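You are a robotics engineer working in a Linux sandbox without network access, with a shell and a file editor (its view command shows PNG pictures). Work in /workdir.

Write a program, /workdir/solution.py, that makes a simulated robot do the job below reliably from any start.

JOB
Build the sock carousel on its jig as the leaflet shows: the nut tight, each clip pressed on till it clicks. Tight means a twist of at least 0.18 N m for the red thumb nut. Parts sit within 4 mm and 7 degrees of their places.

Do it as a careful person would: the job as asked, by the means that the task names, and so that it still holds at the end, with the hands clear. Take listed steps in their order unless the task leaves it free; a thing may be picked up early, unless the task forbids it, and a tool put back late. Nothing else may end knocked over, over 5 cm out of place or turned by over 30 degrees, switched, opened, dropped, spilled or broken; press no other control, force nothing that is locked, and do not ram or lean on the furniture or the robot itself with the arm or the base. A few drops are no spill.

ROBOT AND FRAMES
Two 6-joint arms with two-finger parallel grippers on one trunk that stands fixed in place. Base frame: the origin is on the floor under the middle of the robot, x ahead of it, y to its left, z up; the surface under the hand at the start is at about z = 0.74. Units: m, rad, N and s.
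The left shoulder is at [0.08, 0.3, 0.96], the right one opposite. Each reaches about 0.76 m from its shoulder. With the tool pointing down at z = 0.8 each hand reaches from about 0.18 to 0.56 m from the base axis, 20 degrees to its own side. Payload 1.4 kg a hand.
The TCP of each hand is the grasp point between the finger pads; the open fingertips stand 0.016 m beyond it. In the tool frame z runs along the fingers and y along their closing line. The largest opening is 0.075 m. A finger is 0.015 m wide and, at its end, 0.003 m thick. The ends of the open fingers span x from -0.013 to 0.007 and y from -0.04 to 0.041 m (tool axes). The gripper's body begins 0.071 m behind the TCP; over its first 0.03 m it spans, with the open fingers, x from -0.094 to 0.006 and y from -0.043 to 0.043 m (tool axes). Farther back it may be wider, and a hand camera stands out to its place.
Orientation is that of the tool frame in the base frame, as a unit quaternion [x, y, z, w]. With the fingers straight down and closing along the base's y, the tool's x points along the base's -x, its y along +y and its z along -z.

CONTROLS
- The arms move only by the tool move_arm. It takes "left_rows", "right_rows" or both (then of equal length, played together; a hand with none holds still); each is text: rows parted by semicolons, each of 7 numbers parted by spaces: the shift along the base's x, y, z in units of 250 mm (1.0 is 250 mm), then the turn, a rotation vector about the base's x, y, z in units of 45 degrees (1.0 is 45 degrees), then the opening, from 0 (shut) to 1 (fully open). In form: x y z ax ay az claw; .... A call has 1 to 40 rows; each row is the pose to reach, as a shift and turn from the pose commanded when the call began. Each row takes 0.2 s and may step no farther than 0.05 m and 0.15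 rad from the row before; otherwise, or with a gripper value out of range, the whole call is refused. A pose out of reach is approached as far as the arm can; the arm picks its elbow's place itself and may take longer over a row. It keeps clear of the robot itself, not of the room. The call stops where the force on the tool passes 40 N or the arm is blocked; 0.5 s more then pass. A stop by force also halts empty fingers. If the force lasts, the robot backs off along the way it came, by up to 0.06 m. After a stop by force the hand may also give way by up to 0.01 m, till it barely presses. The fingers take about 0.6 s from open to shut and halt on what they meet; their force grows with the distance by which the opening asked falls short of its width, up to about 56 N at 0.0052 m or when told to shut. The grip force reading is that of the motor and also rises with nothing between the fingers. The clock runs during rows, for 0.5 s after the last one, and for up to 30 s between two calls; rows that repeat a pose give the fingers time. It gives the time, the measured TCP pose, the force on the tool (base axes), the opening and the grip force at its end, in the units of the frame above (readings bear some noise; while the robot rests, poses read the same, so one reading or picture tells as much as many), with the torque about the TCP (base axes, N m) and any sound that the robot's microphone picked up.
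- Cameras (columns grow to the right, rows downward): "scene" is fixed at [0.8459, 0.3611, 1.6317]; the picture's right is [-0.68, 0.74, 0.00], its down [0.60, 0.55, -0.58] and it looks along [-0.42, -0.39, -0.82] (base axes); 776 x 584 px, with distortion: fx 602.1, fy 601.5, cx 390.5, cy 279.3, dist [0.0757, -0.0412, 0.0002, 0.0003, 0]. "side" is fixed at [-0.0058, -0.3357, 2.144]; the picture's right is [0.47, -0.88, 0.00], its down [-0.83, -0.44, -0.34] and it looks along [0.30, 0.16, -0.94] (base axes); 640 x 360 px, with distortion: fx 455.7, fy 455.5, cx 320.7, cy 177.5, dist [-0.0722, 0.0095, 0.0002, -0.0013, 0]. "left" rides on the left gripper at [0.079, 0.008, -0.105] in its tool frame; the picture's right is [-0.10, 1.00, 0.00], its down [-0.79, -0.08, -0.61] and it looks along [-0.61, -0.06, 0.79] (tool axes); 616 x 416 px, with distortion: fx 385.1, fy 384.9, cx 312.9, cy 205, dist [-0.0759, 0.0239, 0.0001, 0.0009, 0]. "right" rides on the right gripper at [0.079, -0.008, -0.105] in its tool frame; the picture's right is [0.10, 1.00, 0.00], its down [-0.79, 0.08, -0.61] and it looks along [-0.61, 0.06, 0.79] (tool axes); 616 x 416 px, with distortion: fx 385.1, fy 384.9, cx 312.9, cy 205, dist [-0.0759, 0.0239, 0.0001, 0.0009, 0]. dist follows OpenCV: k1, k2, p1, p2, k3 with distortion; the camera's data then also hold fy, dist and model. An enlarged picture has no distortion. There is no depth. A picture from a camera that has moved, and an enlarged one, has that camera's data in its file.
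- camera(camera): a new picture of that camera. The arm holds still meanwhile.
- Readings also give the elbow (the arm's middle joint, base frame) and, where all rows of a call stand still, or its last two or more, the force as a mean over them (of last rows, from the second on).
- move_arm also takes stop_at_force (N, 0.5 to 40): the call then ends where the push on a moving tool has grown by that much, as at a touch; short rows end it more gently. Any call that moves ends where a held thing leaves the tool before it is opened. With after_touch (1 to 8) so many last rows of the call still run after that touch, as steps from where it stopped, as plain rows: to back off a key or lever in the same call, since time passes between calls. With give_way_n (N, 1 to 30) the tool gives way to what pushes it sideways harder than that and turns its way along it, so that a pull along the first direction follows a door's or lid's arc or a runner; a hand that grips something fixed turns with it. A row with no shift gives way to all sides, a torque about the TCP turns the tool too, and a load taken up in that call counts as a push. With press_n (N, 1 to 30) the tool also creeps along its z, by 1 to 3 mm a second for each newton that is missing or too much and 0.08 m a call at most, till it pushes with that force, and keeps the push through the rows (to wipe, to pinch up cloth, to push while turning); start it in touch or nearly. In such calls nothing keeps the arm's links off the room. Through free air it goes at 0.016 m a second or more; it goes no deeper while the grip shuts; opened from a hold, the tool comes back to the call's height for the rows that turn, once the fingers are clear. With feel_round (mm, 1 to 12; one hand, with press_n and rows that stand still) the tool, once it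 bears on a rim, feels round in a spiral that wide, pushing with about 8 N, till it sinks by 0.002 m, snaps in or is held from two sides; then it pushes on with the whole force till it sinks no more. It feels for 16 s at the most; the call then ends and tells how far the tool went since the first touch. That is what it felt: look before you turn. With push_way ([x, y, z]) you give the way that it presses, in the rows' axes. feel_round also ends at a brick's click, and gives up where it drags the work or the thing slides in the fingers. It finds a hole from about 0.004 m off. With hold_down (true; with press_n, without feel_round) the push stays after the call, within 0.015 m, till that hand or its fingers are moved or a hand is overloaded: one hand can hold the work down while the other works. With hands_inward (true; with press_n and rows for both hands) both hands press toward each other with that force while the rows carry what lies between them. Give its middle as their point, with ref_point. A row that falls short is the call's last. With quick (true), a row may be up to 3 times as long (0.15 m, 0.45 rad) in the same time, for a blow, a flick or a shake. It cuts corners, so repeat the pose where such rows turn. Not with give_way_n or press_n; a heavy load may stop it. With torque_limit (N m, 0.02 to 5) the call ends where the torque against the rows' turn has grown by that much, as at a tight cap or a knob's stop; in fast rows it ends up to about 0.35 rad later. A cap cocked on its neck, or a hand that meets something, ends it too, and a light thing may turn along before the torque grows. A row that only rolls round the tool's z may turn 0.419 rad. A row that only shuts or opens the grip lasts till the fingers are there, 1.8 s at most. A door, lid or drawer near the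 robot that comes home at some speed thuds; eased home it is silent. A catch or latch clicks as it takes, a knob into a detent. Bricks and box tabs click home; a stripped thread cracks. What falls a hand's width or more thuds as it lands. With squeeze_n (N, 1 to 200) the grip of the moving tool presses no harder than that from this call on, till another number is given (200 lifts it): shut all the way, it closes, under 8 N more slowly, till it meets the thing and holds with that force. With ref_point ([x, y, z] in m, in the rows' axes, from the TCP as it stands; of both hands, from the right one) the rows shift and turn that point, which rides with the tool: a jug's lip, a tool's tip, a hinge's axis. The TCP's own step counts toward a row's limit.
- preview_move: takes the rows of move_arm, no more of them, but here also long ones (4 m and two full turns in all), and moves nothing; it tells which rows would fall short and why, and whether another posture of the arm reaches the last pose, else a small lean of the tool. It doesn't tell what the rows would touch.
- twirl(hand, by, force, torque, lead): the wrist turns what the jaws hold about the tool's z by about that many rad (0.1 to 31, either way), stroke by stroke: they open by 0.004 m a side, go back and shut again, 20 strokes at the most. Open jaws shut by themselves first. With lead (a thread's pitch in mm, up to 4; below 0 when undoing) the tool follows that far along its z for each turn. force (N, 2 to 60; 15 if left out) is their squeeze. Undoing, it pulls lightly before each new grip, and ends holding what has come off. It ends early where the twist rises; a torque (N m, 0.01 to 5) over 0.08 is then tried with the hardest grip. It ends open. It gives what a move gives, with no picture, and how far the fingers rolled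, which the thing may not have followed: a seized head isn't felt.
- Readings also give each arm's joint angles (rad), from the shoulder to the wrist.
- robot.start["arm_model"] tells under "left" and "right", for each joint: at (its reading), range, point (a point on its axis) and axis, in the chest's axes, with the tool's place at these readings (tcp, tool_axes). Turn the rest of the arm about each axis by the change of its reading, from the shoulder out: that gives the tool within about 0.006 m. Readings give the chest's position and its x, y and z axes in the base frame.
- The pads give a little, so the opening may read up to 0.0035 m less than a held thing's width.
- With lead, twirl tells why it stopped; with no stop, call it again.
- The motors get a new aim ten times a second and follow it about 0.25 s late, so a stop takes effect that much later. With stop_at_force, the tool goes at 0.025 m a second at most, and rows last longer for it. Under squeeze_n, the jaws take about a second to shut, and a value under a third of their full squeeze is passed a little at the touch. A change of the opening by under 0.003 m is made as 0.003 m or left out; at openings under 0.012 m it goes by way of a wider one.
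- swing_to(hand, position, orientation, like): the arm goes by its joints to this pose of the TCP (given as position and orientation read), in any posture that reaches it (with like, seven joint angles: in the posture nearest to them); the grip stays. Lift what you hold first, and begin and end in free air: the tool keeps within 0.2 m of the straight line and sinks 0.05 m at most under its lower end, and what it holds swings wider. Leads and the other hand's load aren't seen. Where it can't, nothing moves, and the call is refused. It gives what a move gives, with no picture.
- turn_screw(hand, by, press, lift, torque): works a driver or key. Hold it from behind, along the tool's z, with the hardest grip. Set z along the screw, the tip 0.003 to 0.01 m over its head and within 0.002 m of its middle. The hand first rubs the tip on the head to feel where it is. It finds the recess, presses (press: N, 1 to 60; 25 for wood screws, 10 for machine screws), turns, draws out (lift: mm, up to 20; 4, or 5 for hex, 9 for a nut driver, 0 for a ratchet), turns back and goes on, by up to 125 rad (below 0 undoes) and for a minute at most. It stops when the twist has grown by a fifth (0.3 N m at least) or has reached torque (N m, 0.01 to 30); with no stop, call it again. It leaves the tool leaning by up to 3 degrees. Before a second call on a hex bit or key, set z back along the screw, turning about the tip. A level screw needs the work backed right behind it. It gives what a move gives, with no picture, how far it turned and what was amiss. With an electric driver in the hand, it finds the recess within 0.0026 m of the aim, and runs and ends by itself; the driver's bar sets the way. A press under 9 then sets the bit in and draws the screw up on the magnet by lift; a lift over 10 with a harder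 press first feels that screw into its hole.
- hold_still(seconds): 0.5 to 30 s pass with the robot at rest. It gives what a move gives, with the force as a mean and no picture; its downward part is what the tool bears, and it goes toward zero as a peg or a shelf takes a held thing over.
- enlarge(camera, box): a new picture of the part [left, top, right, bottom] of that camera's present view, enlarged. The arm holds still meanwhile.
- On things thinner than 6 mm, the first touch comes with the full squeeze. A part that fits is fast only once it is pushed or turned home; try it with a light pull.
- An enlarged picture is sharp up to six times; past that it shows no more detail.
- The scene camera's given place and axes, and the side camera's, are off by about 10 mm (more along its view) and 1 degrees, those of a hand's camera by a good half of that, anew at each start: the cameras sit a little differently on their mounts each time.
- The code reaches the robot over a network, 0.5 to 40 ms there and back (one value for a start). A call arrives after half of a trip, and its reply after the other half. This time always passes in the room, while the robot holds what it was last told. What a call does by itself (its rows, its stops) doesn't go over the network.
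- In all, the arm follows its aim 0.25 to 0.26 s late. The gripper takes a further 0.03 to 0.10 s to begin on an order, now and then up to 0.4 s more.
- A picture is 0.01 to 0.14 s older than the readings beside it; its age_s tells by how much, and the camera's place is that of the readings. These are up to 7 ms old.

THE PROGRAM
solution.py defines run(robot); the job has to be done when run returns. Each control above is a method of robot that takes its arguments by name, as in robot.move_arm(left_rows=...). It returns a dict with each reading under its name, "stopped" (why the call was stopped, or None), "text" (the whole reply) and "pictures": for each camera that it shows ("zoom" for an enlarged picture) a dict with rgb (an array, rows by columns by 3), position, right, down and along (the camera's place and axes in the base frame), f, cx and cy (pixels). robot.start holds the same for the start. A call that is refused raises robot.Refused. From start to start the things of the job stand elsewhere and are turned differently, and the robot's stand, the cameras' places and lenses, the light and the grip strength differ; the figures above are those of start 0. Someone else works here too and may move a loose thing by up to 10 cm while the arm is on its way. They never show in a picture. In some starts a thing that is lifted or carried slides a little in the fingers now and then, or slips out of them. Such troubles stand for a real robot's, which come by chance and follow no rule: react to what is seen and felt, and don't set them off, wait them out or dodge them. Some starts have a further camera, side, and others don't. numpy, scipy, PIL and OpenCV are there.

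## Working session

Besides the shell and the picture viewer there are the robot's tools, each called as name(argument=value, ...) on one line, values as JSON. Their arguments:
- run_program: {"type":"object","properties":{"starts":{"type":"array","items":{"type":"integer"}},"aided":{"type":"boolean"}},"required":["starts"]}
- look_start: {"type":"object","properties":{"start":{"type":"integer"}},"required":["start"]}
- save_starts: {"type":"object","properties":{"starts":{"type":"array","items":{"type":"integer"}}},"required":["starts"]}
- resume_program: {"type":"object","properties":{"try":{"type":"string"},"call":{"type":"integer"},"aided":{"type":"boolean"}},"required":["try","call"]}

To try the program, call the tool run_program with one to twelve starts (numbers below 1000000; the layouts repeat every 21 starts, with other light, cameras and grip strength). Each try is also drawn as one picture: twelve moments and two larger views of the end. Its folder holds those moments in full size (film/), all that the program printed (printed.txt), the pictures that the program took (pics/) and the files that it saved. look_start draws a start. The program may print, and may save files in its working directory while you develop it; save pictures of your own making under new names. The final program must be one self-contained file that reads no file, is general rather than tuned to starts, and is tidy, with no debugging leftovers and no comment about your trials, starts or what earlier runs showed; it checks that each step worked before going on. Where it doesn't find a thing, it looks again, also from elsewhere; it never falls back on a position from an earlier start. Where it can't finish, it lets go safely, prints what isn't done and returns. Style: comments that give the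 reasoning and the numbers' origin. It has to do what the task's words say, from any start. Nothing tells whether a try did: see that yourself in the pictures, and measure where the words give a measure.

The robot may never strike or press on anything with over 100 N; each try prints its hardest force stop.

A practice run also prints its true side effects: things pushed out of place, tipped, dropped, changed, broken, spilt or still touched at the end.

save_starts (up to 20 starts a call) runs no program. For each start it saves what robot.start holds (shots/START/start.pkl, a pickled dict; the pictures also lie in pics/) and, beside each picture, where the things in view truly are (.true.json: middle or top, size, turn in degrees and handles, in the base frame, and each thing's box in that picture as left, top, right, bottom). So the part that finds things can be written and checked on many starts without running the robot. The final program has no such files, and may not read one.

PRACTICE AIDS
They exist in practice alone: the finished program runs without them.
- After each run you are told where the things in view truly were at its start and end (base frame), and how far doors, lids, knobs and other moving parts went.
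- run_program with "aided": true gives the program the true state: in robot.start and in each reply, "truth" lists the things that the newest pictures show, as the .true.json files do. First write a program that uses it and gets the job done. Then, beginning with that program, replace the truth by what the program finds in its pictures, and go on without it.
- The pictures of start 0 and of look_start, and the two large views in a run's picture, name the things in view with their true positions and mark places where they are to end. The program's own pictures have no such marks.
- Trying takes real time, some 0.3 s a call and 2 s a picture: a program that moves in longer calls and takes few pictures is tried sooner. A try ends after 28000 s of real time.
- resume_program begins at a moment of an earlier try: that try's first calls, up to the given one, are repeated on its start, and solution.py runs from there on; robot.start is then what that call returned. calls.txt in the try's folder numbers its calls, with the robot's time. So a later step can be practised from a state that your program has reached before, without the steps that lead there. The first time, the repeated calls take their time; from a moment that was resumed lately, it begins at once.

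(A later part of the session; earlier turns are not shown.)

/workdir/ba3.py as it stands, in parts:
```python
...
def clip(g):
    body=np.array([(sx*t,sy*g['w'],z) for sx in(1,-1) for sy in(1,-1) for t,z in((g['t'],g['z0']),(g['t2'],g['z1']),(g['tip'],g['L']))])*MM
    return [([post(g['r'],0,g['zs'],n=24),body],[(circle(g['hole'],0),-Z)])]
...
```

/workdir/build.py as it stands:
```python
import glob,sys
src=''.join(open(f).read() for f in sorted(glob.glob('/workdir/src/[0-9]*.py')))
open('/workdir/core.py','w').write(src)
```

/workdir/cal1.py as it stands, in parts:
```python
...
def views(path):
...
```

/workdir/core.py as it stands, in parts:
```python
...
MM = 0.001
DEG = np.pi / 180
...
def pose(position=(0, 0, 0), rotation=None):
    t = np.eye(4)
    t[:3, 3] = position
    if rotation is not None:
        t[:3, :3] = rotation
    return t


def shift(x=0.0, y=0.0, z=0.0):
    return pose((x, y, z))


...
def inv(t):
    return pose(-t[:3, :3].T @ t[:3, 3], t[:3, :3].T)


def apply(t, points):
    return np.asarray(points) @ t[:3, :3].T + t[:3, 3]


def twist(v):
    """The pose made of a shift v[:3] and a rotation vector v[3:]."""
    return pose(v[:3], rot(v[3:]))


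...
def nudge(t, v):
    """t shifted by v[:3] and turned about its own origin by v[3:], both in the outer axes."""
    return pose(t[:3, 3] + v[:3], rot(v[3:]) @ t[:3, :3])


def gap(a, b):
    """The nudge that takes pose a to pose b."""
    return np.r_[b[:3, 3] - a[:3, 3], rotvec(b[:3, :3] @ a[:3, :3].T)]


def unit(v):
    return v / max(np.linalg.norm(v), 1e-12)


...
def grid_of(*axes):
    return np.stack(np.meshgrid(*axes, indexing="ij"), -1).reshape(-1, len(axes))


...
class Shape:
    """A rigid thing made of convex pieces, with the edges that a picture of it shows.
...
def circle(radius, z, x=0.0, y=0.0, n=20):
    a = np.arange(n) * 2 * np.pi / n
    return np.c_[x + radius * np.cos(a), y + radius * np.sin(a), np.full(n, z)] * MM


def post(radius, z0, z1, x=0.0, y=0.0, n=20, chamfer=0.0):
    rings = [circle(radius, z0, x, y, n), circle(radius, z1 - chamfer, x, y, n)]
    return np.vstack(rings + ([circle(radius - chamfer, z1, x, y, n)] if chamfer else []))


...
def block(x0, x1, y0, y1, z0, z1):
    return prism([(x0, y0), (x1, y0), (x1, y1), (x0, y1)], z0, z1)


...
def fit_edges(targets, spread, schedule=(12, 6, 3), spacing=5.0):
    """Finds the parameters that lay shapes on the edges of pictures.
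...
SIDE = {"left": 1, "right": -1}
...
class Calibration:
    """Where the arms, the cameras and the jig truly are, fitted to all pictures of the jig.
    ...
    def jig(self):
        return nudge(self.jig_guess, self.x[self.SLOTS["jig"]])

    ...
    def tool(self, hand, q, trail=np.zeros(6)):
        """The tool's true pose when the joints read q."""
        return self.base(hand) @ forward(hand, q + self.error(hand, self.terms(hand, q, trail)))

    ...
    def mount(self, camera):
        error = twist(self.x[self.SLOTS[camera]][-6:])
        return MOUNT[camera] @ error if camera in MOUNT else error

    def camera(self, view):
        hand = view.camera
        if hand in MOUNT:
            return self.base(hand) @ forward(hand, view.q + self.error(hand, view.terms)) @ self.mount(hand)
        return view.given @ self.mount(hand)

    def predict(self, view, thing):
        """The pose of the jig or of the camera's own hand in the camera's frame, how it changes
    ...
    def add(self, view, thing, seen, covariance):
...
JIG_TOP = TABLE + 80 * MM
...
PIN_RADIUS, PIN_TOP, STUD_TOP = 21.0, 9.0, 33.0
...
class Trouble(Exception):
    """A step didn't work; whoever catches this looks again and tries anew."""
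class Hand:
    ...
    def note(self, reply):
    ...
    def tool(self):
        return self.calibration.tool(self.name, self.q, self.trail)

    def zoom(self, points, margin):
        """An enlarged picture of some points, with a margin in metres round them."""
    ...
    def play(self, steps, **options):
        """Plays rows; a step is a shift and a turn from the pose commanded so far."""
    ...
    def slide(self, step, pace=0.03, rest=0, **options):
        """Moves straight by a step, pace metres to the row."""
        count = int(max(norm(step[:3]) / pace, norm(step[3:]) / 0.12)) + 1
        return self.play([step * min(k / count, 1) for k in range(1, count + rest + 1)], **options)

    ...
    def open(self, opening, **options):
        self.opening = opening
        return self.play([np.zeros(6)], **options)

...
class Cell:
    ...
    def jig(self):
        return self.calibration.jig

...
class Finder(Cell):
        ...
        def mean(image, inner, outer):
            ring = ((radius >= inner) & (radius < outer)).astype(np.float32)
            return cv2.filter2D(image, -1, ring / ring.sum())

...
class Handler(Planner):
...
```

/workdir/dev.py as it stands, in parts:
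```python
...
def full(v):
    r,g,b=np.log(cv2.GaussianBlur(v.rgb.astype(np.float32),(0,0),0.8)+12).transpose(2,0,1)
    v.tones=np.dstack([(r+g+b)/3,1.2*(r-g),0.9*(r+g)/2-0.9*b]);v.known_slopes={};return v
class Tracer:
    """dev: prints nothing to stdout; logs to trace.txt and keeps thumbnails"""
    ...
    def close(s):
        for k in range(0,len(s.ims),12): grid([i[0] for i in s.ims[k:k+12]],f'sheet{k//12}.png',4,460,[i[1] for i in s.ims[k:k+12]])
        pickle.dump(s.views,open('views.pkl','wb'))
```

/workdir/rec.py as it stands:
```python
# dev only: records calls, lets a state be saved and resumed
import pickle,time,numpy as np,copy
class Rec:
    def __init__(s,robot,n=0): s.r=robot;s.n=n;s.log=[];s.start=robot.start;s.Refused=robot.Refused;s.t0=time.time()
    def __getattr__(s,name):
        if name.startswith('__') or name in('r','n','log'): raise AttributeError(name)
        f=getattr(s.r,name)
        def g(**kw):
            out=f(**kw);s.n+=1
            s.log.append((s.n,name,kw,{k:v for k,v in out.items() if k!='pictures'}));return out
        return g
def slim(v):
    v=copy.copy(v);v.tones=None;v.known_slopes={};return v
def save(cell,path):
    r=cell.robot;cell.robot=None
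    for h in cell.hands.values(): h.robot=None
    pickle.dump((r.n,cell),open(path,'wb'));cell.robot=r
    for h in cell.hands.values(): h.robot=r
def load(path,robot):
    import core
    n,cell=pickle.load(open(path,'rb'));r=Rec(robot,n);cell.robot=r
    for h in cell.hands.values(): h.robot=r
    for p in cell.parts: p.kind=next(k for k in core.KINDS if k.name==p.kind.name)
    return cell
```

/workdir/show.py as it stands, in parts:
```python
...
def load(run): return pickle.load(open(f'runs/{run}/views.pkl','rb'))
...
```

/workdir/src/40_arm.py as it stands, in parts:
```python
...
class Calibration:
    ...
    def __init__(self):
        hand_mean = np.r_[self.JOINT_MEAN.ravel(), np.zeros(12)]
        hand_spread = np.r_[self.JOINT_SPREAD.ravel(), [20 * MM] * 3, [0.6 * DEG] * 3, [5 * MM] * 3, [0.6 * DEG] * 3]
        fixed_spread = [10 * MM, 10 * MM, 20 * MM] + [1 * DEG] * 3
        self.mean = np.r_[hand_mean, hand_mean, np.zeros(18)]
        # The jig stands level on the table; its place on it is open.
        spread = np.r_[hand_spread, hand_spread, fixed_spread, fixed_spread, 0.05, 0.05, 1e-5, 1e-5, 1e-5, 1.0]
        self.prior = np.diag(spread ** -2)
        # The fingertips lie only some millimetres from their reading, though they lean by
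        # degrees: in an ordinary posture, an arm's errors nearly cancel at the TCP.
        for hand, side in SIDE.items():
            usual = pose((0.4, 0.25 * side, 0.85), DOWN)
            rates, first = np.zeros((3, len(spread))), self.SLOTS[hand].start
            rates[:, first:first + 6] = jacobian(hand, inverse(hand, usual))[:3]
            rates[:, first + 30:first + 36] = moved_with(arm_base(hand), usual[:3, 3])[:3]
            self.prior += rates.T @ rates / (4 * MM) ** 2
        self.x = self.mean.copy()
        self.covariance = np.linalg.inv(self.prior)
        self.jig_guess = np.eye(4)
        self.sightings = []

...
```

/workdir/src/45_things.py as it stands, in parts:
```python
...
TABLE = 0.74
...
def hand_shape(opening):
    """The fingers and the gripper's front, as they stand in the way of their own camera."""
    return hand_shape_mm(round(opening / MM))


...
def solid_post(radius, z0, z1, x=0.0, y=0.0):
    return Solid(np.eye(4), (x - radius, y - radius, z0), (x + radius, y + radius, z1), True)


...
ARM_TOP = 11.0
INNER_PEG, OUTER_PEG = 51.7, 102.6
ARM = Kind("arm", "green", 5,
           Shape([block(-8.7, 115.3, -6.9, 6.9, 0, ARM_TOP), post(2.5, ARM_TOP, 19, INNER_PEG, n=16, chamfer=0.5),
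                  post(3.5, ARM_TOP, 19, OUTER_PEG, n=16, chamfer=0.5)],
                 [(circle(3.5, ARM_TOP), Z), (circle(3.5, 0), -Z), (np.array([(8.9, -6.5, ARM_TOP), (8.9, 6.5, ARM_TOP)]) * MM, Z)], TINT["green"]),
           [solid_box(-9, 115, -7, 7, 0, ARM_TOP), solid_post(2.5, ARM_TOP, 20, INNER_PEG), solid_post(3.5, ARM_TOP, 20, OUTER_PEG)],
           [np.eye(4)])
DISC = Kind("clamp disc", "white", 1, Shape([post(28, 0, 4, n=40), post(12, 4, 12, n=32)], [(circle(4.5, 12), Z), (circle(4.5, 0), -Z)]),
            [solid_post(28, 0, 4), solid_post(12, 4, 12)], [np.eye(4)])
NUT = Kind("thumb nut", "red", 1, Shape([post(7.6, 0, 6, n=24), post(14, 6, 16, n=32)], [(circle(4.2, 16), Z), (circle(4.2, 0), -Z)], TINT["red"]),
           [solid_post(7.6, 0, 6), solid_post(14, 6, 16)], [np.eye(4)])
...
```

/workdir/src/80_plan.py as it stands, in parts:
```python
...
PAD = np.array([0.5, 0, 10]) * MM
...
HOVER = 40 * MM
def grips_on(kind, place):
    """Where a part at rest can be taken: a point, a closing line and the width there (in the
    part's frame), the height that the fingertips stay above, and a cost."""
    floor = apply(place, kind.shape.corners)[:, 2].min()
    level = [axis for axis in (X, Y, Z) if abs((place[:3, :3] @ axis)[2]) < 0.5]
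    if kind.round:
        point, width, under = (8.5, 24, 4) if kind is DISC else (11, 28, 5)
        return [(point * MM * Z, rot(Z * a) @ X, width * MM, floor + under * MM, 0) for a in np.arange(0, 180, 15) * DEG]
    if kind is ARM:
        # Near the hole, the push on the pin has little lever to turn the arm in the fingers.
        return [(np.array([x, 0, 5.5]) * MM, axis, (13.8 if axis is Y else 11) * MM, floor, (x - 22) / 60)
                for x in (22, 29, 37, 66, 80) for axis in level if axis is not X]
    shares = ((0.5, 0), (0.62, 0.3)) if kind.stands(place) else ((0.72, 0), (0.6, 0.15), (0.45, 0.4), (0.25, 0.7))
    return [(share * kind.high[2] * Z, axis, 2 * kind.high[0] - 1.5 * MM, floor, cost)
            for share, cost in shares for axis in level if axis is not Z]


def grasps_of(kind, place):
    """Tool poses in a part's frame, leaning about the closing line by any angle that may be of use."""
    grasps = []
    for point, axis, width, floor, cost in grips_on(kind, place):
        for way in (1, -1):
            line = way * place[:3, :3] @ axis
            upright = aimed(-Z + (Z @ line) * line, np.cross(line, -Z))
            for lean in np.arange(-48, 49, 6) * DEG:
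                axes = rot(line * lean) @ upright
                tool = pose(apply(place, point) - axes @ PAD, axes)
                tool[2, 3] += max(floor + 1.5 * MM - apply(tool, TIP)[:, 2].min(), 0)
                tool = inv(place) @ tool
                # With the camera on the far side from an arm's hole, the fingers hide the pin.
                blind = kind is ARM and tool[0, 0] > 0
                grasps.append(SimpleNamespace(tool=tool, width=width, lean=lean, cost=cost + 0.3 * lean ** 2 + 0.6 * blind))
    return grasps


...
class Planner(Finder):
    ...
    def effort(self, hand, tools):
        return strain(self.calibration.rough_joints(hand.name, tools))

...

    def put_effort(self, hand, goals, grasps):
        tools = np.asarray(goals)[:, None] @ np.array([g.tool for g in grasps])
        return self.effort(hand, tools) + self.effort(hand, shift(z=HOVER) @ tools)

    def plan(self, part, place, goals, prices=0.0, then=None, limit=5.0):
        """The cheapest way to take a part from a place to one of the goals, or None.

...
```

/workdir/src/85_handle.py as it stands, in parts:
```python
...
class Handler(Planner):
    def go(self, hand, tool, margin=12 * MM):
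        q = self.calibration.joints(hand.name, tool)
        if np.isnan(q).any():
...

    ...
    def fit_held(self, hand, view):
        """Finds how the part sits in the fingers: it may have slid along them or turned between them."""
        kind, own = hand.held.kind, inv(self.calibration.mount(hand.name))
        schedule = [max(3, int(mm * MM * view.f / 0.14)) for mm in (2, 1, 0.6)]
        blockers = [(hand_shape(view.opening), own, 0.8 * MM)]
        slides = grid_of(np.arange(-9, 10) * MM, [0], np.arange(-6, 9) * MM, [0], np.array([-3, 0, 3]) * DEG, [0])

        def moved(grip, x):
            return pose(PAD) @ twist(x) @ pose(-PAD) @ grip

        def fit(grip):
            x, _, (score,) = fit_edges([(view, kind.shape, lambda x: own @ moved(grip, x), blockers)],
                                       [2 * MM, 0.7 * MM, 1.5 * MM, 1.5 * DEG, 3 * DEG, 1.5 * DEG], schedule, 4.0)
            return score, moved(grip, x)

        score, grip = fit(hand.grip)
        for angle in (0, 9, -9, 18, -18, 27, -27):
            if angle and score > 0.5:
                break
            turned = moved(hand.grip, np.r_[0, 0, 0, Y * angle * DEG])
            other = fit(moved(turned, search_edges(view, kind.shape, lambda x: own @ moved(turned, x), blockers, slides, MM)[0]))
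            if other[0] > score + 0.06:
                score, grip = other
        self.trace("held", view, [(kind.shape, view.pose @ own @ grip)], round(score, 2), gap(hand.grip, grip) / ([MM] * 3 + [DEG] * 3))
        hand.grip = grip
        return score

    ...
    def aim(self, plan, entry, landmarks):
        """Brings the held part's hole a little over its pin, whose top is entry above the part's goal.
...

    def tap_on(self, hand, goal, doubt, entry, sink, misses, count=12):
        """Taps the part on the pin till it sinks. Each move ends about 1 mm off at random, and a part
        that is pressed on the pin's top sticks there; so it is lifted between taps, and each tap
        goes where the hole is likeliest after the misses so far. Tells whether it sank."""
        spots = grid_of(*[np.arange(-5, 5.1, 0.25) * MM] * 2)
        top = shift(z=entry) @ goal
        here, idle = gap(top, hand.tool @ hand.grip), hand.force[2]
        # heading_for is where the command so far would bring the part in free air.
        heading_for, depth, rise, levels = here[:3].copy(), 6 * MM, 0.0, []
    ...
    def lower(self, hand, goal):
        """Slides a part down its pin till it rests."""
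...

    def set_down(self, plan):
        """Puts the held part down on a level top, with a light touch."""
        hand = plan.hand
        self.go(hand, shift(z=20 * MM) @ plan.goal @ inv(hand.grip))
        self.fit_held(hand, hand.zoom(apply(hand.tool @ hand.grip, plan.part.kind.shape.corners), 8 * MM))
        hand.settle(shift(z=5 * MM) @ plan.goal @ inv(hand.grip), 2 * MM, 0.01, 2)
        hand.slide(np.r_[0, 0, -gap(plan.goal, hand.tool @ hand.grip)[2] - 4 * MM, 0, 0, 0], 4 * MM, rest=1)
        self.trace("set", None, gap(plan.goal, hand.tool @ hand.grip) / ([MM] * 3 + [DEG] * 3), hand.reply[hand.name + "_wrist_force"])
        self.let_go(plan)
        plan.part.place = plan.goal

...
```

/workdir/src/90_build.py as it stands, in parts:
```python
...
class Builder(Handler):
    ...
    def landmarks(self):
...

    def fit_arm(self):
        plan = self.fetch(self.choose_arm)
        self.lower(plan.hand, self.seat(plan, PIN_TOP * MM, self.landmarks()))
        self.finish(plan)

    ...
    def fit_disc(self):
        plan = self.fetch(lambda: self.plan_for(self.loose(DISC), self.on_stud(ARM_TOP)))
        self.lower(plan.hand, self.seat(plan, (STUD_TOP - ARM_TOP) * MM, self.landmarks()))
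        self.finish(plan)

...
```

View /workdir/v/a.png

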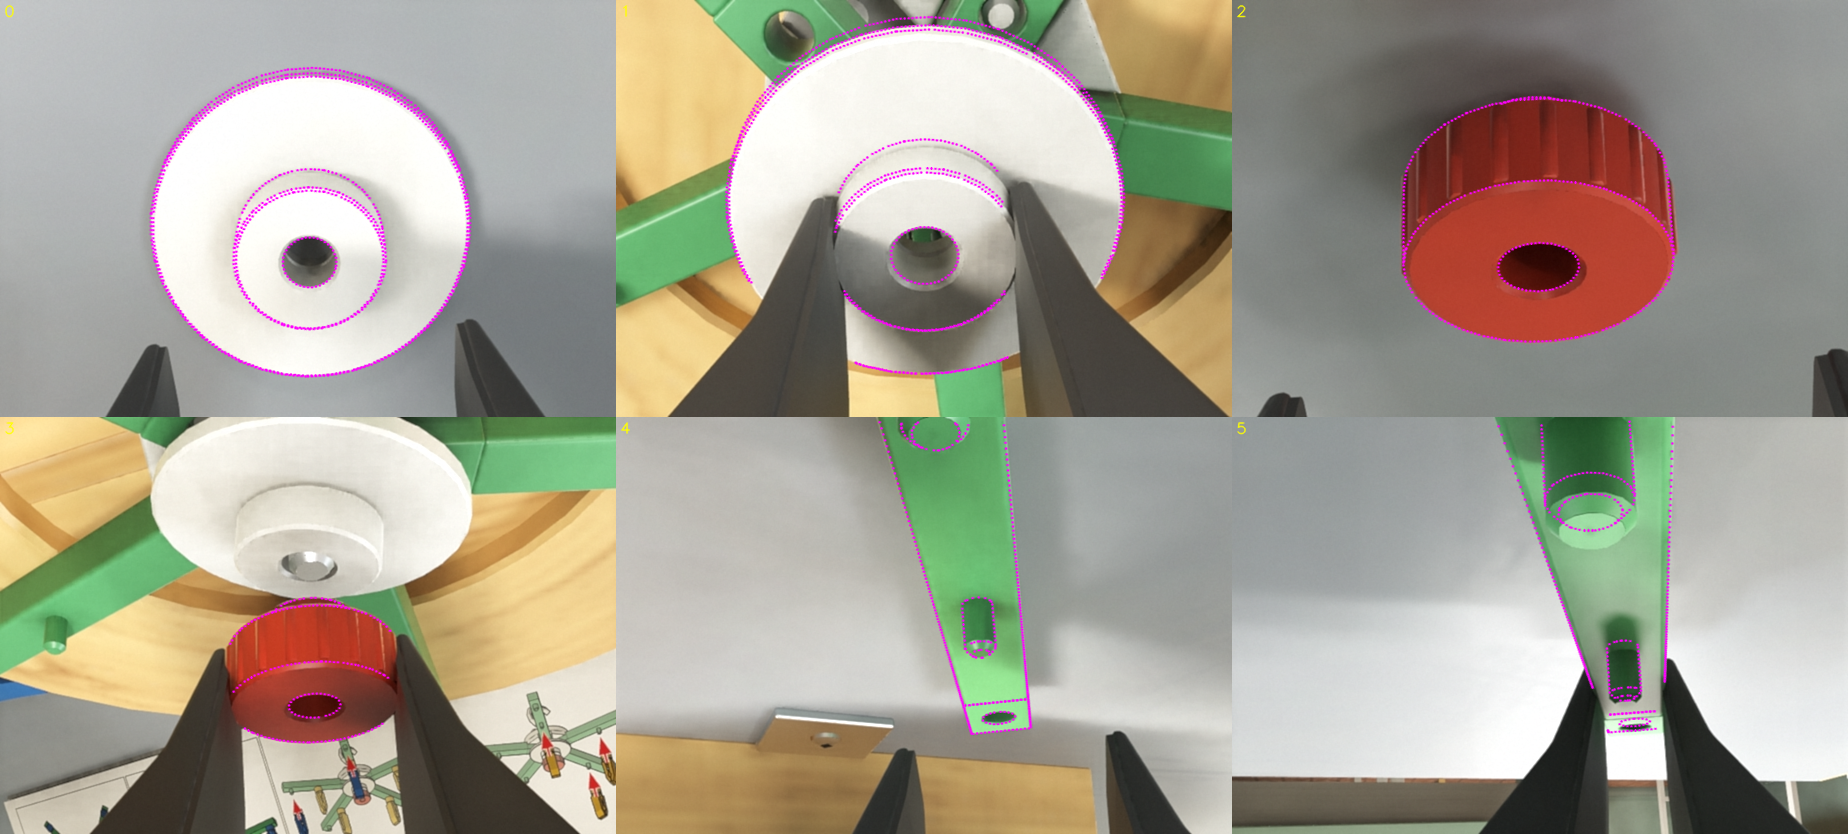

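```bash
cd /workdir && python - <<'EOF'
p='src/45_things.py';s=open(p).read()
s=s.replace("INNER_PEG, OUTER_PEG = 51.7, 102.6","INNER_PEG, OUTER_PEG, PEG_TOP = 51.4, 102.6, 20.0")
s=s.replace("block(-8.7, 115.3, -6.9, 6.9, 0, ARM_TOP), post(2.5, ARM_TOP, 19, INNER_PEG, n=16, chamfer=0.5),","block(-8.5, 115.5, -6.95, 6.95, 0, ARM_TOP), post(2.5, ARM_TOP, PEG_TOP, INNER_PEG, n=16, chamfer=1),")
s=s.replace("post(3.5, ARM_TOP, 19, OUTER_PEG, n=16, chamfer=0.5)","post(3.5, ARM_TOP, PEG_TOP, OUTER_PEG, n=16, chamfer=1)")
s=s.replace("[(circle(3.5, ARM_TOP), Z), (circle(3.5, 0), -Z), (np.array([(8.9, -6.5, ARM_TOP), (8.9, 6.5, ARM_TOP)])","[(circle(3.65, ARM_TOP), Z), (circle(3.65, 0), -Z), (np.array([(9.1, -6.5, ARM_TOP), (9.1, 6.5, ARM_TOP)])")
s=s.replace("Shape([post(28, 0, 4, n=40), post(12, 4, 12, n=32)], [(circle(4.5, 12), Z), (circle(4.5, 0), -Z)])","Shape([post(27.7, 0, 4, n=40), post(12.8, 4, 12, n=32)], [(circle(4.6, 12), Z), (circle(4.6, 0), -Z)])")
s=s.replace("solid_post(12, 4, 12)","solid_post(13, 4, 12)")
open(p,'w').write(s)
p='src/80_plan.py';s=open(p).read()
s=s.replace("(8.5, 24, 4) if kind is DISC","(8.5, 25.5, 4) if kind is DISC")
open(p,'w').write(s)
EOF
python build.py; cat > t.py <<'EOF'
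from dev import *
for s in (1,2,3,13,18):
    c=pickle.load(open(f'runs/006_start{s}/state.pkl','rb'))[1];k=c.calibration
    for h in SIDE:
        x=k.x[k.SLOTS[h]];sd=np.sqrt(np.diag(k.covariance))[k.SLOTS[h]]
        print(s,h,'off',x[:6]/DEG,'base',x[30:33]/MM,x[33:36]/DEG,'sd',sd[33:36]/DEG,'sag',x[7:10]/DEG)
n,c=pickle.load(open('s2.pkl','rb'));c.parts=[]
V=pickle.load(open('runs/014_start2/views.pkl','rb'))+pickle.load(open('runs/013_start2/views.pkl','rb'))
own=inv(c.calibration.mount('left'));S=[]
for n,tag,v,P,H in V:
    if tag=='pin':
        kind={185:DISC,204:NUT}.get(n,ARM);full(v);seen=inv(v.pose)@P[0]
        x,cov,sc=fit_edges([(v,kind.shape,lambda x:nudge(seen,x),[(hand_shape(v.opening),own,1.2*MM)])],[5*MM]*3+[3*DEG]*3,(8,5,3,3),3.)
        S.append((v,nudge(seen,x)));w=v.pose@nudge(seen,x);print(n,w[:2,3],round((w[2,3]-TABLE)/MM,1),w[:2,2]/DEG,np.round(sc,2),np.sqrt(np.diag(cov))/([MM]*3+[DEG]*3))
for tilt in(.6,.2,.05):
    k=Calibration();k.jig_guess=c.calibration.jig_guess
    for h in SIDE:
        for i in(33,34): j=k.SLOTS[h].start+i;k.prior[j,j]+=(tilt*DEG)**-2-(.6*DEG)**-2
    for a in c.calibration.sightings:
        v=a[0];v.without_picture=lambda v=v:v;k.add(*a)
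    chi=[]
    for v,thing,seen,cov in k.sightings:
        e,r,nz=k.predict(v,thing);m=gap(e,seen);chi.append(m@np.linalg.solve(cov+nz,m))
    print(tilt,np.round(np.sum(chi),1),len(chi),np.array([((k.camera(v)@s)[2,3]-TABLE)/MM for v,s in S]).round(1))
EOF
OMP_NUM_THREADS=1 python t.py
```

```text
1 left off [ 0.03   0.155 -0.063  1.454  0.426 -0.488] base [ 4.934 -0.055 -2.904] [-0.056 -0.37  -0.044] sd [0.104 0.228 0.467] sag [ 0.021 -0.105  0.505]
1 right off [-0.045  0.467  0.158 -1.018  0.963  0.128] base [-3.95   1.613  5.338] [-0.183 -0.835 -0.065] sd [0.344 0.257 0.462] sag [ 0.052 -0.04   0.436]
2 left off [-0.13   0.136  0.405  0.451 -2.17  -2.448] base [5.011 1.358 1.455] [ 0.713 -0.367  0.187] sd [0.192 0.237 0.457] sag [-0.003  0.024  0.48 ]
2 right off [-0.227 -0.021  0.107 -0.27  -1.272  4.581] base [-2.289 -3.834  2.66 ] [-0.547 -0.445 -0.327] sd [0.238 0.206 0.458] sag [0.031 0.041 0.31 ]
3 left off [ 0.041  0.073  0.325 -1.232  0.939  0.993] base [-4.172 -1.445  2.894] [ 0.485 -0.443 -0.059] sd [0.189 0.266 0.459] sag [0.029 0.059 0.401]
3 right off [-0.028  0.154  0.053 -0.64  -1.104  1.626] base [-3.24  -3.986  2.584] [-0.467 -0.741 -0.041] sd [0.231 0.254 0.46 ] sag [ 0.053 -0.026  0.615]
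13 left off [-0.07   0.27  -0.065  2.098 -0.134 -3.2  ] base [ 8.05  -3.543  0.012] [ 0.986 -0.31   0.1  ] sd [0.242 0.216 0.464] sag [-0.002 -0.037  0.586]
13 right off [-0.004  0.434 -0.148  0.525 -0.366 -3.053] base [1.203 0.16  0.833] [-0.492 -0.399 -0.005] sd [0.14  0.21  0.463] sag [ 0.009 -0.01   0.371]
18 left off [-0.116  0.261 -0.049 -0.099 -1.462  0.201] base [1.3   2.624 3.054] [ 0.519 -0.114  0.167] sd [0.244 0.217 0.464] sag [ 0.009 -0.027  0.689]
18 right off [ 0.053  0.046 -0.187 -0.953  0.73  -2.432] base [-7.093  1.877 -0.919] [-0.278 -0.446  0.076] sd [0.159 0.214 0.464] sag [ 0.012 -0.033  0.367]
79 [0.411 0.439] 4.9 [ 0.222 -0.413] [0.81] [0.052 0.158 0.455 0.198 0.211 0.162]
97 [0.173 0.463] 4.7 [ 0.832 -0.49 ] [0.78] [0.283 0.181 0.606 0.947 1.42  0.356]
115 [0.384 0.364] 2.0 [-1.197  0.237] [0.78] [0.04  0.075 0.297 0.286 0.152 0.119]
134 [0.513 0.229] 1.2 [-0.55  -0.475] [0.71] [0.039 0.073 0.348 0.307 0.141 0.115]
152 [0.391 0.193] -0.1 [-0.185 -0.331] [0.63] [0.032 0.067 0.247 0.062 0.033 0.135]
168 [0.395 0.611] 8.0 [ 0.188 -1.953] [0.7] [0.171 0.163 0.459 0.22  0.698 0.562]
185 [0.337 0.461] 5.7 [-0.015 -1.554] [0.5] [0.019 0.033 0.115 0.136 0.401 0.472]
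204 [0.638 0.312] 2.9 [-0.648 -0.453] [0.56] [0.039 0.039 0.167 0.088 0.804 0.34 ]
79 [0.41  0.438] 4.7 [-0.179 -0.24 ] [0.77] [0.174 0.158 0.461 0.234 0.73  0.548]
101 [0.173 0.463] 4.7 [ 0.904 -0.099] [0.79] [0.246 0.174 0.607 0.949 1.212 0.313]
123 [0.384 0.364] 2.3 [-0.633 -0.795] [0.8] [0.042 0.071 0.302 0.278 0.149 0.118]
147 [0.392 0.192] -0.4 [-0.259 -0.56 ] [0.62] [0.064 0.068 0.268 0.067 0.055 0.315]
0.6 48.3 22 [ 4.9  4.7  2.   1.2 -0.1  8.   5.7  2.9  4.7  4.7  2.3 -0.4]
0.2 53.1 22 [ 3.8  4.   1.3  0.6 -0.4  6.5  4.9  1.6  3.7  4.   1.6 -0.7]
0.05 125.1 22 [ 0.2  2.4 -1.1 -2.  -1.7  2.3  2.5 -3.1  0.1  2.4 -0.8 -2. ]
```

```bash
cd /workdir && cat > t.py <<'EOF'
from dev import *
n,c=pickle.load(open('s2.pkl','rb'));c.parts=[]
V=pickle.load(open('runs/014_start2/views.pkl','rb'))
own=inv(c.calibration.mount('left'));S=[]
for n,tag,v,P,H in V:
    if tag=='pin':
        kind={185:DISC,204:NUT}.get(n,ARM);full(v);seen=inv(v.pose)@P[0]
        x,cov,sc=fit_edges([(v,kind.shape,lambda x:nudge(seen,x),[(hand_shape(v.opening),own,1.2*MM)])],[5*MM]*3+[3*DEG]*3,(8,5,3,3),3.)
        S.append((v,nudge(seen,x),kind))
C={s:pickle.load(open(f'runs/006_start{s}/state.pkl','rb'))[1].calibration for s in (1,2,3,13,18)}
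def redo(old,ty,tilt):
    k=Calibration();k.jig_guess=old.jig_guess
    for h in SIDE:
        for i in(33,34): j=k.SLOTS[h].start+i;k.prior[j,j]+=(tilt*DEG)**-2-(.6*DEG)**-2
        k.mean[k.SLOTS[h].start+34]=ty*DEG;k.mean[k.SLOTS[h].start+32]=ty*DEG*.34*1
    k.x=k.mean.copy()
    for a in old.sightings:
        v=a[0];v.without_picture=lambda v=v:v;k.add(*a)
    chi=(k.x-k.mean)@k.prior@(k.x-k.mean)
    for v,thing,seen,cov in k.sightings:
        e,r,nz=k.predict(v,thing);m=gap(e,seen);chi+=m@np.linalg.solve(cov+nz,m)
    return k,chi
tr={79:(.417,.485),97:(.223,.476),115:(.332,.343),134:(.477,.269),152:(.364,.24),185:(.335,.455),204:(.636,.311)}
for ty,tilt in((0,.6),(-.5,.1),(-.8,.1),(-1.1,.1),(-1.4,.1)):
    R={s:redo(C[s],ty,tilt) for s in C};k=R[2][0]
    print(ty,tilt,np.array([R[s][1] for s in R]).round(0),np.array([((k.camera(v)@s)[2,3]-TABLE)/MM for v,s,_ in S]).round(1))
    print('    ',[(apply(k.camera(v)@s,kind.middle)[:2]/MM).round(0).tolist() for v,s,kind in S],(k.jig[:2,3]/MM).round(0))
EOF
OMP_NUM_THREADS=1 python t.py
```

```text
0 0.6 [266.  74. 269. 213. 196.] [ 4.9  4.7  2.   1.2 -0.1  8.   5.7  2.9]
     [[419.0, 491.0], [223.0, 483.0], [334.0, 347.0], [479.0, 270.0], [365.0, 240.0], [422.0, 565.0], [337.0, 461.0], [638.0, 312.0]] [363.  50.]
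-0.5 0.1 [268.  94. 285. 242. 201.] [ 2.2  2.3  0.3 -0.2 -0.6  3.3  3.3 -0.1]
     [[418.0, 489.0], [223.0, 481.0], [333.0, 345.0], [478.0, 269.0], [365.0, 239.0], [421.0, 562.0], [337.0, 459.0], [637.0, 312.0]] [364.  50.]
-0.8 0.1 [266.  86. 276. 233. 204.] [ 2.2  1.7  0.4  0.1 -0.3  2.5  3.   0.1]
     [[419.0, 488.0], [224.0, 479.0], [334.0, 344.0], [479.0, 269.0], [366.0, 238.0], [422.0, 561.0], [338.0, 458.0], [638.0, 311.0]] [364.  50.]
-1.1 0.1 [270.  88. 273. 235. 217.] [ 2.2  1.2  0.4  0.4 -0.1  1.8  2.7  0.4]
     [[420.0, 487.0], [226.0, 478.0], [335.0, 344.0], [480.0, 268.0], [367.0, 238.0], [423.0, 560.0], [339.0, 457.0], [638.0, 310.0]] [365.  50.]
-1.4 0.1 [278. 100. 278. 247. 240.] [2.1 0.7 0.5 0.6 0.2 1.1 2.4 0.6]
     [[421.0, 486.0], [227.0, 477.0], [336.0, 343.0], [480.0, 268.0], [367.0, 238.0], [424.0, 559.0], [340.0, 456.0], [639.0, 310.0]] [366.  50.]
```

```bash
cd /workdir && python - <<'EOF'
p='src/40_arm.py';s=open(p).read()
s=s.replace('''        hand_mean = np.r_[self.JOINT_MEAN.ravel(), np.zeros(12)]
        hand_spread = np.r_[self.JOINT_SPREAD.ravel(), [20 * MM] * 3, [0.6 * DEG] * 3, [5 * MM] * 3, [0.6 * DEG] * 3]''',
'''        # Measured against the level table, the arms' bases lean back by about 0.9 degrees.
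        hand_mean = np.r_[self.JOINT_MEAN.ravel(), 0, 0, -5 * MM, 0, -0.9 * DEG, np.zeros(7)]
        hand_spread = np.r_[self.JOINT_SPREAD.ravel(), [20 * MM] * 3, np.array([0.12, 0.2, 0.6]) * DEG, [5 * MM] * 3, [0.6 * DEG] * 3]''')
open(p,'w').write(s)

p='src/85_handle.py';s=open(p).read()
s=s.replace('''        def moved(grip, x):
            return pose(PAD) @ twist(x) @ pose(-PAD) @ grip

        def fit(grip):
            x, _, (score,) = fit_edges([(view, kind.shape, lambda x: own @ moved(grip, x), blockers)],
                                       [2 * MM, 0.7 * MM, 1.5 * MM, 1.5 * DEG, 3 * DEG, 1.5 * DEG], schedule, 4.0)
            return score, moved(grip, x)
''','''        ray = unit(apply(own @ hand.grip, kind.middle))

        def moved(grip, x):
            return pose(PAD) @ twist(x[:6]) @ pose(-PAD) @ grip

        def fit(grip):
            # Bevels make a part look some hundredths smaller or larger. A seventh unknown, along
            # the line of sight, takes that up, so that it isn't taken for a slide.
            x, _, (score,) = fit_edges([(view, kind.shape, lambda x: pose(ray * x[6]) @ own @ moved(grip, x), blockers)],
                                       [1.5 * MM, 0.7 * MM, 1.5 * MM, 1.5 * DEG, 3 * DEG, 1.5 * DEG, 4 * MM], schedule, 4.0)
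            return score, moved(grip, x)
''')
s=s.replace('''        slides = grid_of(np.arange(-9, 10) * MM, [0], np.arange(-6, 9) * MM, [0], np.array([-3, 0, 3]) * DEG, [0])
''','''        across = unit(np.cross(Y, apply(hand.grip, kind.middle) - inv(own)[:3, 3]))
        slides = np.array([np.r_[across * d, Y * a] for d in np.arange(-10, 10.1, 0.5) * MM for a in np.array([-3, 0, 3]) * DEG])
''')
a=s.index("    def tap_on");b=s.index("    def set_down")
new='''    def tap_on(self, hand, goal, doubt, entry, misses, count=12):
        """Taps the part on the pin till it sinks. Each move ends about 1 mm off at random, and a part
        that is pressed on the pin's top sticks there; so it is lifted between taps, and each tap
        goes where the hole is likeliest after the misses so far. Tells whether it sank."""
        spots = grid_of(*[np.arange(-5, 5.1, 0.25) * MM] * 2)
        top = shift(z=entry) @ goal
        here, idle = gap(top, hand.tool @ hand.grip), hand.force[2]
        # bound is where the command so far would bring the part in free air.
        bound, depth, rise, levels = here[:3].copy(), 5.5 * MM, 0.0, []
        for _ in range(count):
            # The height at which it touches settles what the picture left open along its line of sight.
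            gain = doubt[:2, 2] / (doubt[2, 2] + (0.6 * MM) ** 2) * bool(levels)
            level = np.median(levels) if levels else 0.0
            off = spots - gain * level
            far = np.einsum("ij,jk,ik->i", off, np.linalg.inv(doubt[:2, :2] - np.outer(gain, doubt[:2, 2])), off)
            belief = (1 + far / 4) ** -3
            for miss in misses:
                belief *= 1 - 0.8 * np.exp(-((spots - miss + goal[:2, 3]) ** 2).sum(axis=1) / (2 * (0.6 * MM) ** 2))
            spot = spots[cv2.GaussianBlur(belief.reshape(41, 41), (0, 0), 3).argmax()]
            step = np.r_[np.r_[spot, level - depth] - bound, 0, 0, 0]
            lifted = np.r_[0, 0, rise, 0, 0, 0]
            hand.play([lifted, lifted + step * [1, 1, 0, 0, 0, 0], step, step][0 if rise else 1:])
            bound += step[:3]
            landed, push = gap(top, hand.tool @ hand.grip), hand.force[2] - idle
            self.trace("tap", None, spot / MM, landed[:2] / MM, landed[2] / MM, push)
            height = landed[2]
            if height < level - 0.8 * MM or push < 1.5:
                # Follow it down for as long as it goes.
                while height > -entry + 1.5 * MM:
                    more = np.clip((height + entry) / 2 + 2 * MM, 4 * MM, 6 * MM)
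                    hand.slide(np.r_[0, 0, -more, 0, 0, 0], rest=1)
                    bound[2] -= more
                    before, height = height, gap(top, hand.tool @ hand.grip)[2]
                    self.trace("more", None, gap(top, hand.tool @ hand.grip)[:2] / MM, height / MM, hand.force[2] - idle)
                    if before - height < 0.4 * more:
                        break
                if height < -entry + 4.5 * MM:
                    return True
            levels.append(height)
            misses.append(goal[:2, 3] + landed[:2])
            bound[:2] += 0.4 * (landed[:2] - bound[:2])
            # The arm gives about 1 mm for each newton, and a tap is to push with about 4 N.
            depth = np.clip(depth + 0.3 * (4 - push) * MM, 4 * MM, 8 * MM)
            rise = max(level, 0) + 5 * MM - bound[2]
        hand.slide(np.r_[0, 0, rise + 10 * MM, 0, 0, 0])
        return False

    def seat(self, plan, entry, landmarks):
        hand, misses = plan.hand, []
        self.go(hand, shift(z=entry + 16 * MM) @ plan.goal @ inv(hand.grip))
        for attempt in range(3):
            goal, doubt = self.aim(plan, entry, landmarks)
            if self.tap_on(hand, goal, doubt, entry, misses):
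                return goal
        raise Trouble("the " + plan.part.kind.name + " doesn't go on")

'''
s=s[:a]+new+s[b:]
open(p,'w').write(s)
p='src/90_build.py';s=open(p).read()
s=s.replace("self.lower(plan.hand, self.seat(plan, PIN_TOP * MM, self.landmarks()))","self.seat(plan, PIN_TOP * MM, self.landmarks())")
s=s.replace("self.lower(plan.hand, self.seat(plan, (STUD_TOP - ARM_TOP) * MM, self.landmarks()))","self.seat(plan, (STUD_TOP - ARM_TOP) * MM, self.landmarks())")
open(p,'w').write(s)
p='src/80_plan.py';s=open(p).read()
s=s.replace('''    def put_effort(self, hand, goals, grasps):
        tools = np.asarray(goals)[:, None] @ np.array([g.tool for g in grasps])
        return self.effort(hand, tools) + self.effort(hand, shift(z=HOVER) @ tools)
''','''    def put_effort(self, hand, goals, grasps):
        tools = np.asarray(goals)[:, None] @ np.array([g.tool for g in grasps])
        # The wrist can twirl the nut only about the tool's own axis.
        askew = np.outer([goal[2, 3] > JIG_TOP for goal in goals], [g.kind is NUT and abs(g.lean) > DEG for g in grasps])
        return self.effort(hand, tools) + self.effort(hand, shift(z=HOVER) @ tools) + np.where(askew, np.inf, 0)
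''')
s=s.replace("SimpleNamespace(tool=tool, width=width, lean=lean,","SimpleNamespace(kind=kind, tool=tool, width=width, lean=lean,")
open(p,'w').write(s)
EOF
python build.py
cat > t.py <<'EOF'
from dev import *
n,c=pickle.load(open('s2.pkl','rb'));old=c.calibration
k=Calibration();k.jig_guess=old.jig_guess
for a in old.sightings:
    v=a[0];v.without_picture=lambda v=v:v;k.add(*a)
c.calibration=k
for h in c.hands.values(): h.calibration=k;h.force=np.zeros(3)
print(k.jig[:3,3],old.jig[:3,3])
pickle.dump((n,c),open('s2.pkl','wb'))
EOF
cp s2.pkl s2old.pkl; python t.py 2>&1 | tail -3
```

```text
    pickle.dump((n,c),open('s2.pkl','wb'))
    ~~~~~~~~~~~^^^^^^^^^^^^^^^^^^^^^^^^^^^
_pickle.PicklingError: Can't pickle <function <lambda> at 0x7fbb8d32b2e0>: attribute lookup <lambda> on __main__ failed
```

```bash
cd /workdir && cp s2old.pkl s2.pkl && sed -i 's/^c.calibration=k/for a in old.sightings: del a[0].without_picture\nc.calibration=k/' t.py && python t.py
```

```text
[0.365 0.05  0.82 ] [0.363 0.05  0.82 ]
```

resume_program(try="006_start2", call=76)

```text
start 2: the program ran to its end; ended at 305 s after 164 calls; force stops 0; side effects: hk carousel nut is still touched; picture: runs/015_start2/film.png
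truly, at the start (base frame, m): carousel arm middle [0.364, 0.24, 0.75], turned 120.0 degrees; carousel arm middle [0.477, 0.269, 0.75], turned 130.0 degrees; carousel arm middle [0.332, 0.343, 0.75], turned -161.0 degrees; carousel arm middle [0.223, 0.476, 0.75], turned 22.0 degrees; carousel arm middle [0.417, 0.485, 0.75], turned 81.0 degrees; clamp disc middle [0.335, 0.455, 0.746], turned -21.0 degrees; red thumb nut middle [0.636, 0.311, 0.748], turned 156.0 degrees; yellow sock clip middle [0.434, -0.331, 0.747], turned -133.0 degrees; yellow sock clip middle [0.178, -0.096, 0.746], turned 103.0 degrees; yellow sock clip middle [0.504, -0.066, 0.746], turned 2.0 degrees; yellow sock clip middle [0.478, -0.247, 0.758], turned -16.0 degrees; yellow sock clip middle [0.327, -0.152, 0.746], turned 2.0 degrees; blue sock clip middle [0.382, -0.259, 0.76], turned -76.0 degrees; blue sock clip middle [0.316, -0.355, 0.748], turned -64.0 degrees; blue sock clip middle [0.178, -0.334, 0.748], turned 47.0 degrees; blue sock clip middle [0.526, -0.149, 0.748], turned -86.0 degrees
truly, at the end (base frame, m): carousel arm middle [0.439, 0.05, 0.83], turned -1.0 degrees; carousel arm middle [0.388, 0.121, 0.83], turned 72.0 degrees; carousel arm middle [0.305, 0.094, 0.83], turned 144.0 degrees; carousel arm middle [0.304, 0.007, 0.83], turned -145.0 degrees; carousel arm middle [0.388, -0.02, 0.83], turned -73.0 degrees; clamp disc middle [0.364, 0.05, 0.838], turned -19.0 degrees; red thumb nut middle [0.365, 0.05, 0.868], turned 157.0 degrees; yellow sock clip middle [0.434, -0.331, 0.747], turned -133.0 degrees; yellow sock clip middle [0.178, -0.096, 0.746], turned 103.0 degrees; yellow sock clip middle [0.504, -0.066, 0.746], turned 2.0 degrees; yellow sock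 clip middle [0.478, -0.247, 0.758], turned -16.0 degrees; yellow sock clip middle [0.327, -0.152, 0.746], turned 2.0 degrees; blue sock clip middle [0.382, -0.259, 0.76], turned -76.0 degrees; blue sock clip middle [0.316, -0.355, 0.748], turned -64.0 degrees; blue sock clip middle [0.178, -0.334, 0.748], turned 47.0 degrees; blue sock clip middle [0.526, -0.149, 0.748], turned -86.0 degrees
```

```bash
cd /workdir && cut -c1-150 runs/015_start2/trace.txt; ls runs/015_start2; tail -3 runs/015_start2/calls.txt | cut -c1-200
```

```text
76 plan arm True 0.0 left 0 [22.52 -0.   16.93] [-1. -0.  0.] 0.0298 [371.01  30.32 820.  ]
79 pin [0.91 0.6 ]
83 take [-0.14  2.52  1.45  5.91 -8.79 -0.06] 0.0129 58.9 [0.5, -0.3, 0.1]
89 held 0.6 [-0.47  0.57 -0.06 -0.51 -1.36  0.19]
89 target [0.42 0.2 ] [421 105] [ 0.46 -0.37  0.19] True
90 tap [0. 0.] [ 0.82 -1.3 ] -3.0362 -0.4
91 more [ 0.81 -0.84] -7.2172 0.7
92 more [ 0.9  -0.74] -7.6147 2.8
95 after
95 plan arm True 0.0526 left 24 [26.53  0.03 17.41] [-0.91  0.    0.41] 0.0298 [347.55  38.   820.  ]
98 pin [0.89 0.6 ]
102 take [-1.91 -0.3  -0.31  0.37 -0.59 -3.92] 0.0129 59.3 [1.0, 0.4, 0.8]
108 held 0.67 [-1.08  0.63  0.26 -0.07 -1.97  0.57]
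108 target [0.25 0.22 0.48] [247 106 245] [ 0.77 -0.05  0.01] True
109 tap [0. 0.] [-0.95 -1.77] -4.0337 0.7
110 more [-0.53 -1.86] -8.5428 0.3
113 after
113 plan arm True 0.6 left 0 [21.48  0.   16.8 ] [ 1. -0.  0.] 0.0298 [347.6   62.69 820.  ]
117 pin [0.25 0.06]
120 take [-0.04  0.78  0.48 -0.81  1.49  0.82] 0.0129 59.6 [-0.2, -0.6, 0.0]
124 held 0.6 [-3.98  0.1  -1.63  0.19 -4.01  0.21]
124 target [0.21 0.18 0.   0.  ] [61 36  0 77] [ 3.62 -0.08  2.01] False
125 tap [0. 0.] [-0.45  1.41] 3.5733 6.7
126 tap [-1.    0.25] [-0.66  1.19] 3.6801 4.5
127 tap [-1.  0.] [-0.74  0.39] 3.8333 4.7
128 tap [-2.   0.5] [-0.8   0.42] 3.7311 4.3
129 tap [-2.25  1.  ] [-2.  -0.1] 3.4943 7.4
130 tap [ 0.5  -0.25] [-0.7  -1.04] 3.7444 3.1
131 tap [-2.    1.75] [-1.29 -0.63] 3.5804 5.4
132 tap [-2.    1.75] [-2.2   0.26] 3.4329 4.3
133 tap [0.75 0.25] [-1.44 -0.16] 3.5781 3.9
134 tap [0.75 0.25] [-1.06  0.39] 3.5444 3.0
135 tap [0.75 0.25] [-0.22 -0.24] 3.5791 4.1
136 tap [-2.  2.] [-1.32  1.62] 3.3954 5.0
140 held 0.55 [ 1.72  0.34  2.4  -0.37  3.66  0.07]
140 target [0.06 0.53 0.03 0.45] [ 24 117  17  63] [ 0.44 -0.29  0.36] True
141 tap [ 0.5  -0.25] [ 1.77 -0.69] -3.4433 0.0
142 more [ 1.71 -0.67] -8.2439 2.5
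145 after
145 plan arm True 0.6 left 0 [21.57  0.01 16.78] [ 1.   -0.   -0.01] 0.0298 [371.09  70.27 820.  ]
148 pin [0.18 0.07]
151 take [ 0.74 -0.52  0.06 -1.02 -8.23  1.61] 0.0129 58.7 [-1.4, 0.7, 1.1]
156 held 0.61 [-0.87  0.06 -0.62  0.95 -1.15  0.49]
156 target [0.3  0.17 0.33 0.   0.  ] [103  15  77   0   0] [ 1.28 -0.8   0.2 ] True
157 tap [0. 0.] [ 0.07 -1.31] -2.8997 0.0
158 more [-0.43 -0.5 ] -8.7036 1.2
161 after
161 plan arm False 0.7853 left -42 [28.32 -0.04 17.1 ] [ 0.74  0.   -0.67] 0.0298 [540.  186.5 740. ]
164 pin [0.77 0.61]
168 take [-2.62  0.92 -0.82 -1.92  4.99 -3.82] 0.0129 58.8 [0.5, 1.1, 1.7]
171 held 0.34 [ 0.71  0.18 -0.06  0.28  0.62  0.62]
173 set [ 1.83 -1.2  -0.11 -0.04  0.02 -0.35] [-0.7, -0.9, 2.2]
175 plan arm True 0.0 left 0 [22.5  0.  17. ] [-1.  0.  0.] 0.0298 [385.56  50.26 820.  ]
179 pin [0.86 0.54]
182 take [ 0.94 -0.39  0.95 -2.02  2.5   1.2 ] 0.0129 59.0 [-1.9, 0.9, 0.6]
187 held 0.64 [-0.44  0.73 -0.17 -0.51 -0.22  0.19]
187 target [0.44 0.19 0.   0.41 0.22 0.  ] [153 104   0 221 224   0] [ 1.14 -0.15  0.42] True
188 tap [0. 0.] [-0.22  0.02] -4.3182 0.4
189 more [ 0.2  -0.28] -7.2738 3.1
190 more [ 0.24 -0.32] -7.4732 3.4
193 after
193 plan clamp disc True 0.0 left 0 [ 0.11 -0.36 20.7 ] [-0.26  0.97 -0.01] 0.0415 [364.56  50.31 831.  ]
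196 pin [0.5]
200 take [ 1.4   0.54  1.16  2.39 -1.37  0.97] 0.0244 58.9 [1.0, 0.4, 0.6]
205 held 0.33 [-0.69  0.54 -0.25 -0.11  0.14  0.29]
205 target [0.23 0.02 0.32 0.73 0.33 0.29 0.19] [121  39  58  18  15  70  64] [ 1.59 -0.06  0.2 ] True
206 tap [0. 0.] [-0.19 -0.47] -4.796 0.7
207 more [-0.47 -0.31] -11.4487 0.0
208 more [-0.34 -0.32] -17.1307 0.0
209 more [-0.08 -0.53] -19.3228 2.3
210 more [-0.02 -0.57] -19.5226 4.6
213 after
213 plan thumb nut False 0.0822 left -30 [-4.4   1.18 23.02] [-0.84  0.22 -0.5 ] 0.044 [380. 440. 740.]
216 pin [0.64]
220 take [-0.54 -0.28 -0.45  2.55  2.28  0.62] 0.0263 59.3 [-5.8, 0.6, 0.8]
223 held 0.63 [-0.38  0.46 -0.06  0.03 -0.44  0.32]
226 set [ 2.87 -0.46 -0.33  0.03 -0.56  0.35] [-2.6, -0.2, 5.6]
228 plan thumb nut True 0.0 left 0 [ 0.13 -0.48 22.  ] [-0.26  0.97  0.  ] 0.044 [364.56  50.31 853.  ]
231 pin [0.59]
235 take [ 1.14  0.6   0.29  1.58 -6.24  3.24] 0.0266 58.8 [-1.9, -0.7, 2.3]
240 held 0.64 [-1.5   0.38 -0.51  0.63  0.38  0.01]
240 target [0.33 0.68 0.06 0.   0.03 0.32 0.2  0.15] [ 62  52  28   0  27  87  86 218] [ 0.92 -0.51  0.36] False
arms.pkl
calls.txt
disc.pkl
film
film.png
log.pkl
nut.pkl
pics
printed.txt
sheet0.png
sheet1.png
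sheet2.png
solution.py
trace.txt
views.pkl
238 303.6 s move_arm
239 304.6 s move_arm
240 304.6 s enlarge
```

```bash
cd /workdir && cp runs/015_start2/{nut,disc,arms}.pkl . && cat > solution.py <<'EOF'
import sys,os,time,pickle
os.environ['OMP_NUM_THREADS']='1'
sys.path.insert(0,'/workdir')
from dev import *
import rec
cv2.setNumThreads(1)
def run(robot):
    c=rec.load('/workdir/nut.pkl',robot);c.__class__=Builder;r=c.robot;tr=Tracer();Handler.trace=lambda s,*a:tr(s,*a)
    pl=c.cur;h=pl.hand;goal=pl.goal
    def st(tag): c.trace(tag,None,gap(goal,h.tool@h.grip)/([MM]*3+[DEG]*3),h.force,np.array(h.reply['left_torque']),h.width,h.q/DEG,h.reply['stopped'])
    try:
      st('start')
      d=gap(h.tool@h.grip,goal)
      h.slide(np.r_[d[:3]-6*MM*Z,0,0,0],.005,rest=1);st('tap')
      c.trace('pic',h.zoom(np.array([goal[:3,3]]),25*MM),[])
      for by in (3,10,31,31):
        h.note(r.twirl(hand='left',by=by,lead=1.25,torque=0.3));st('twirl');c.trace('text',None,h.reply['text'][:600])
        c.trace('pic',h.zoom(np.array([goal[:3,3]]),25*MM),[])
    finally:
        tr.close();pickle.dump(r.log,open('log.pkl','wb'))
EOF
```

```text
(no output)
```

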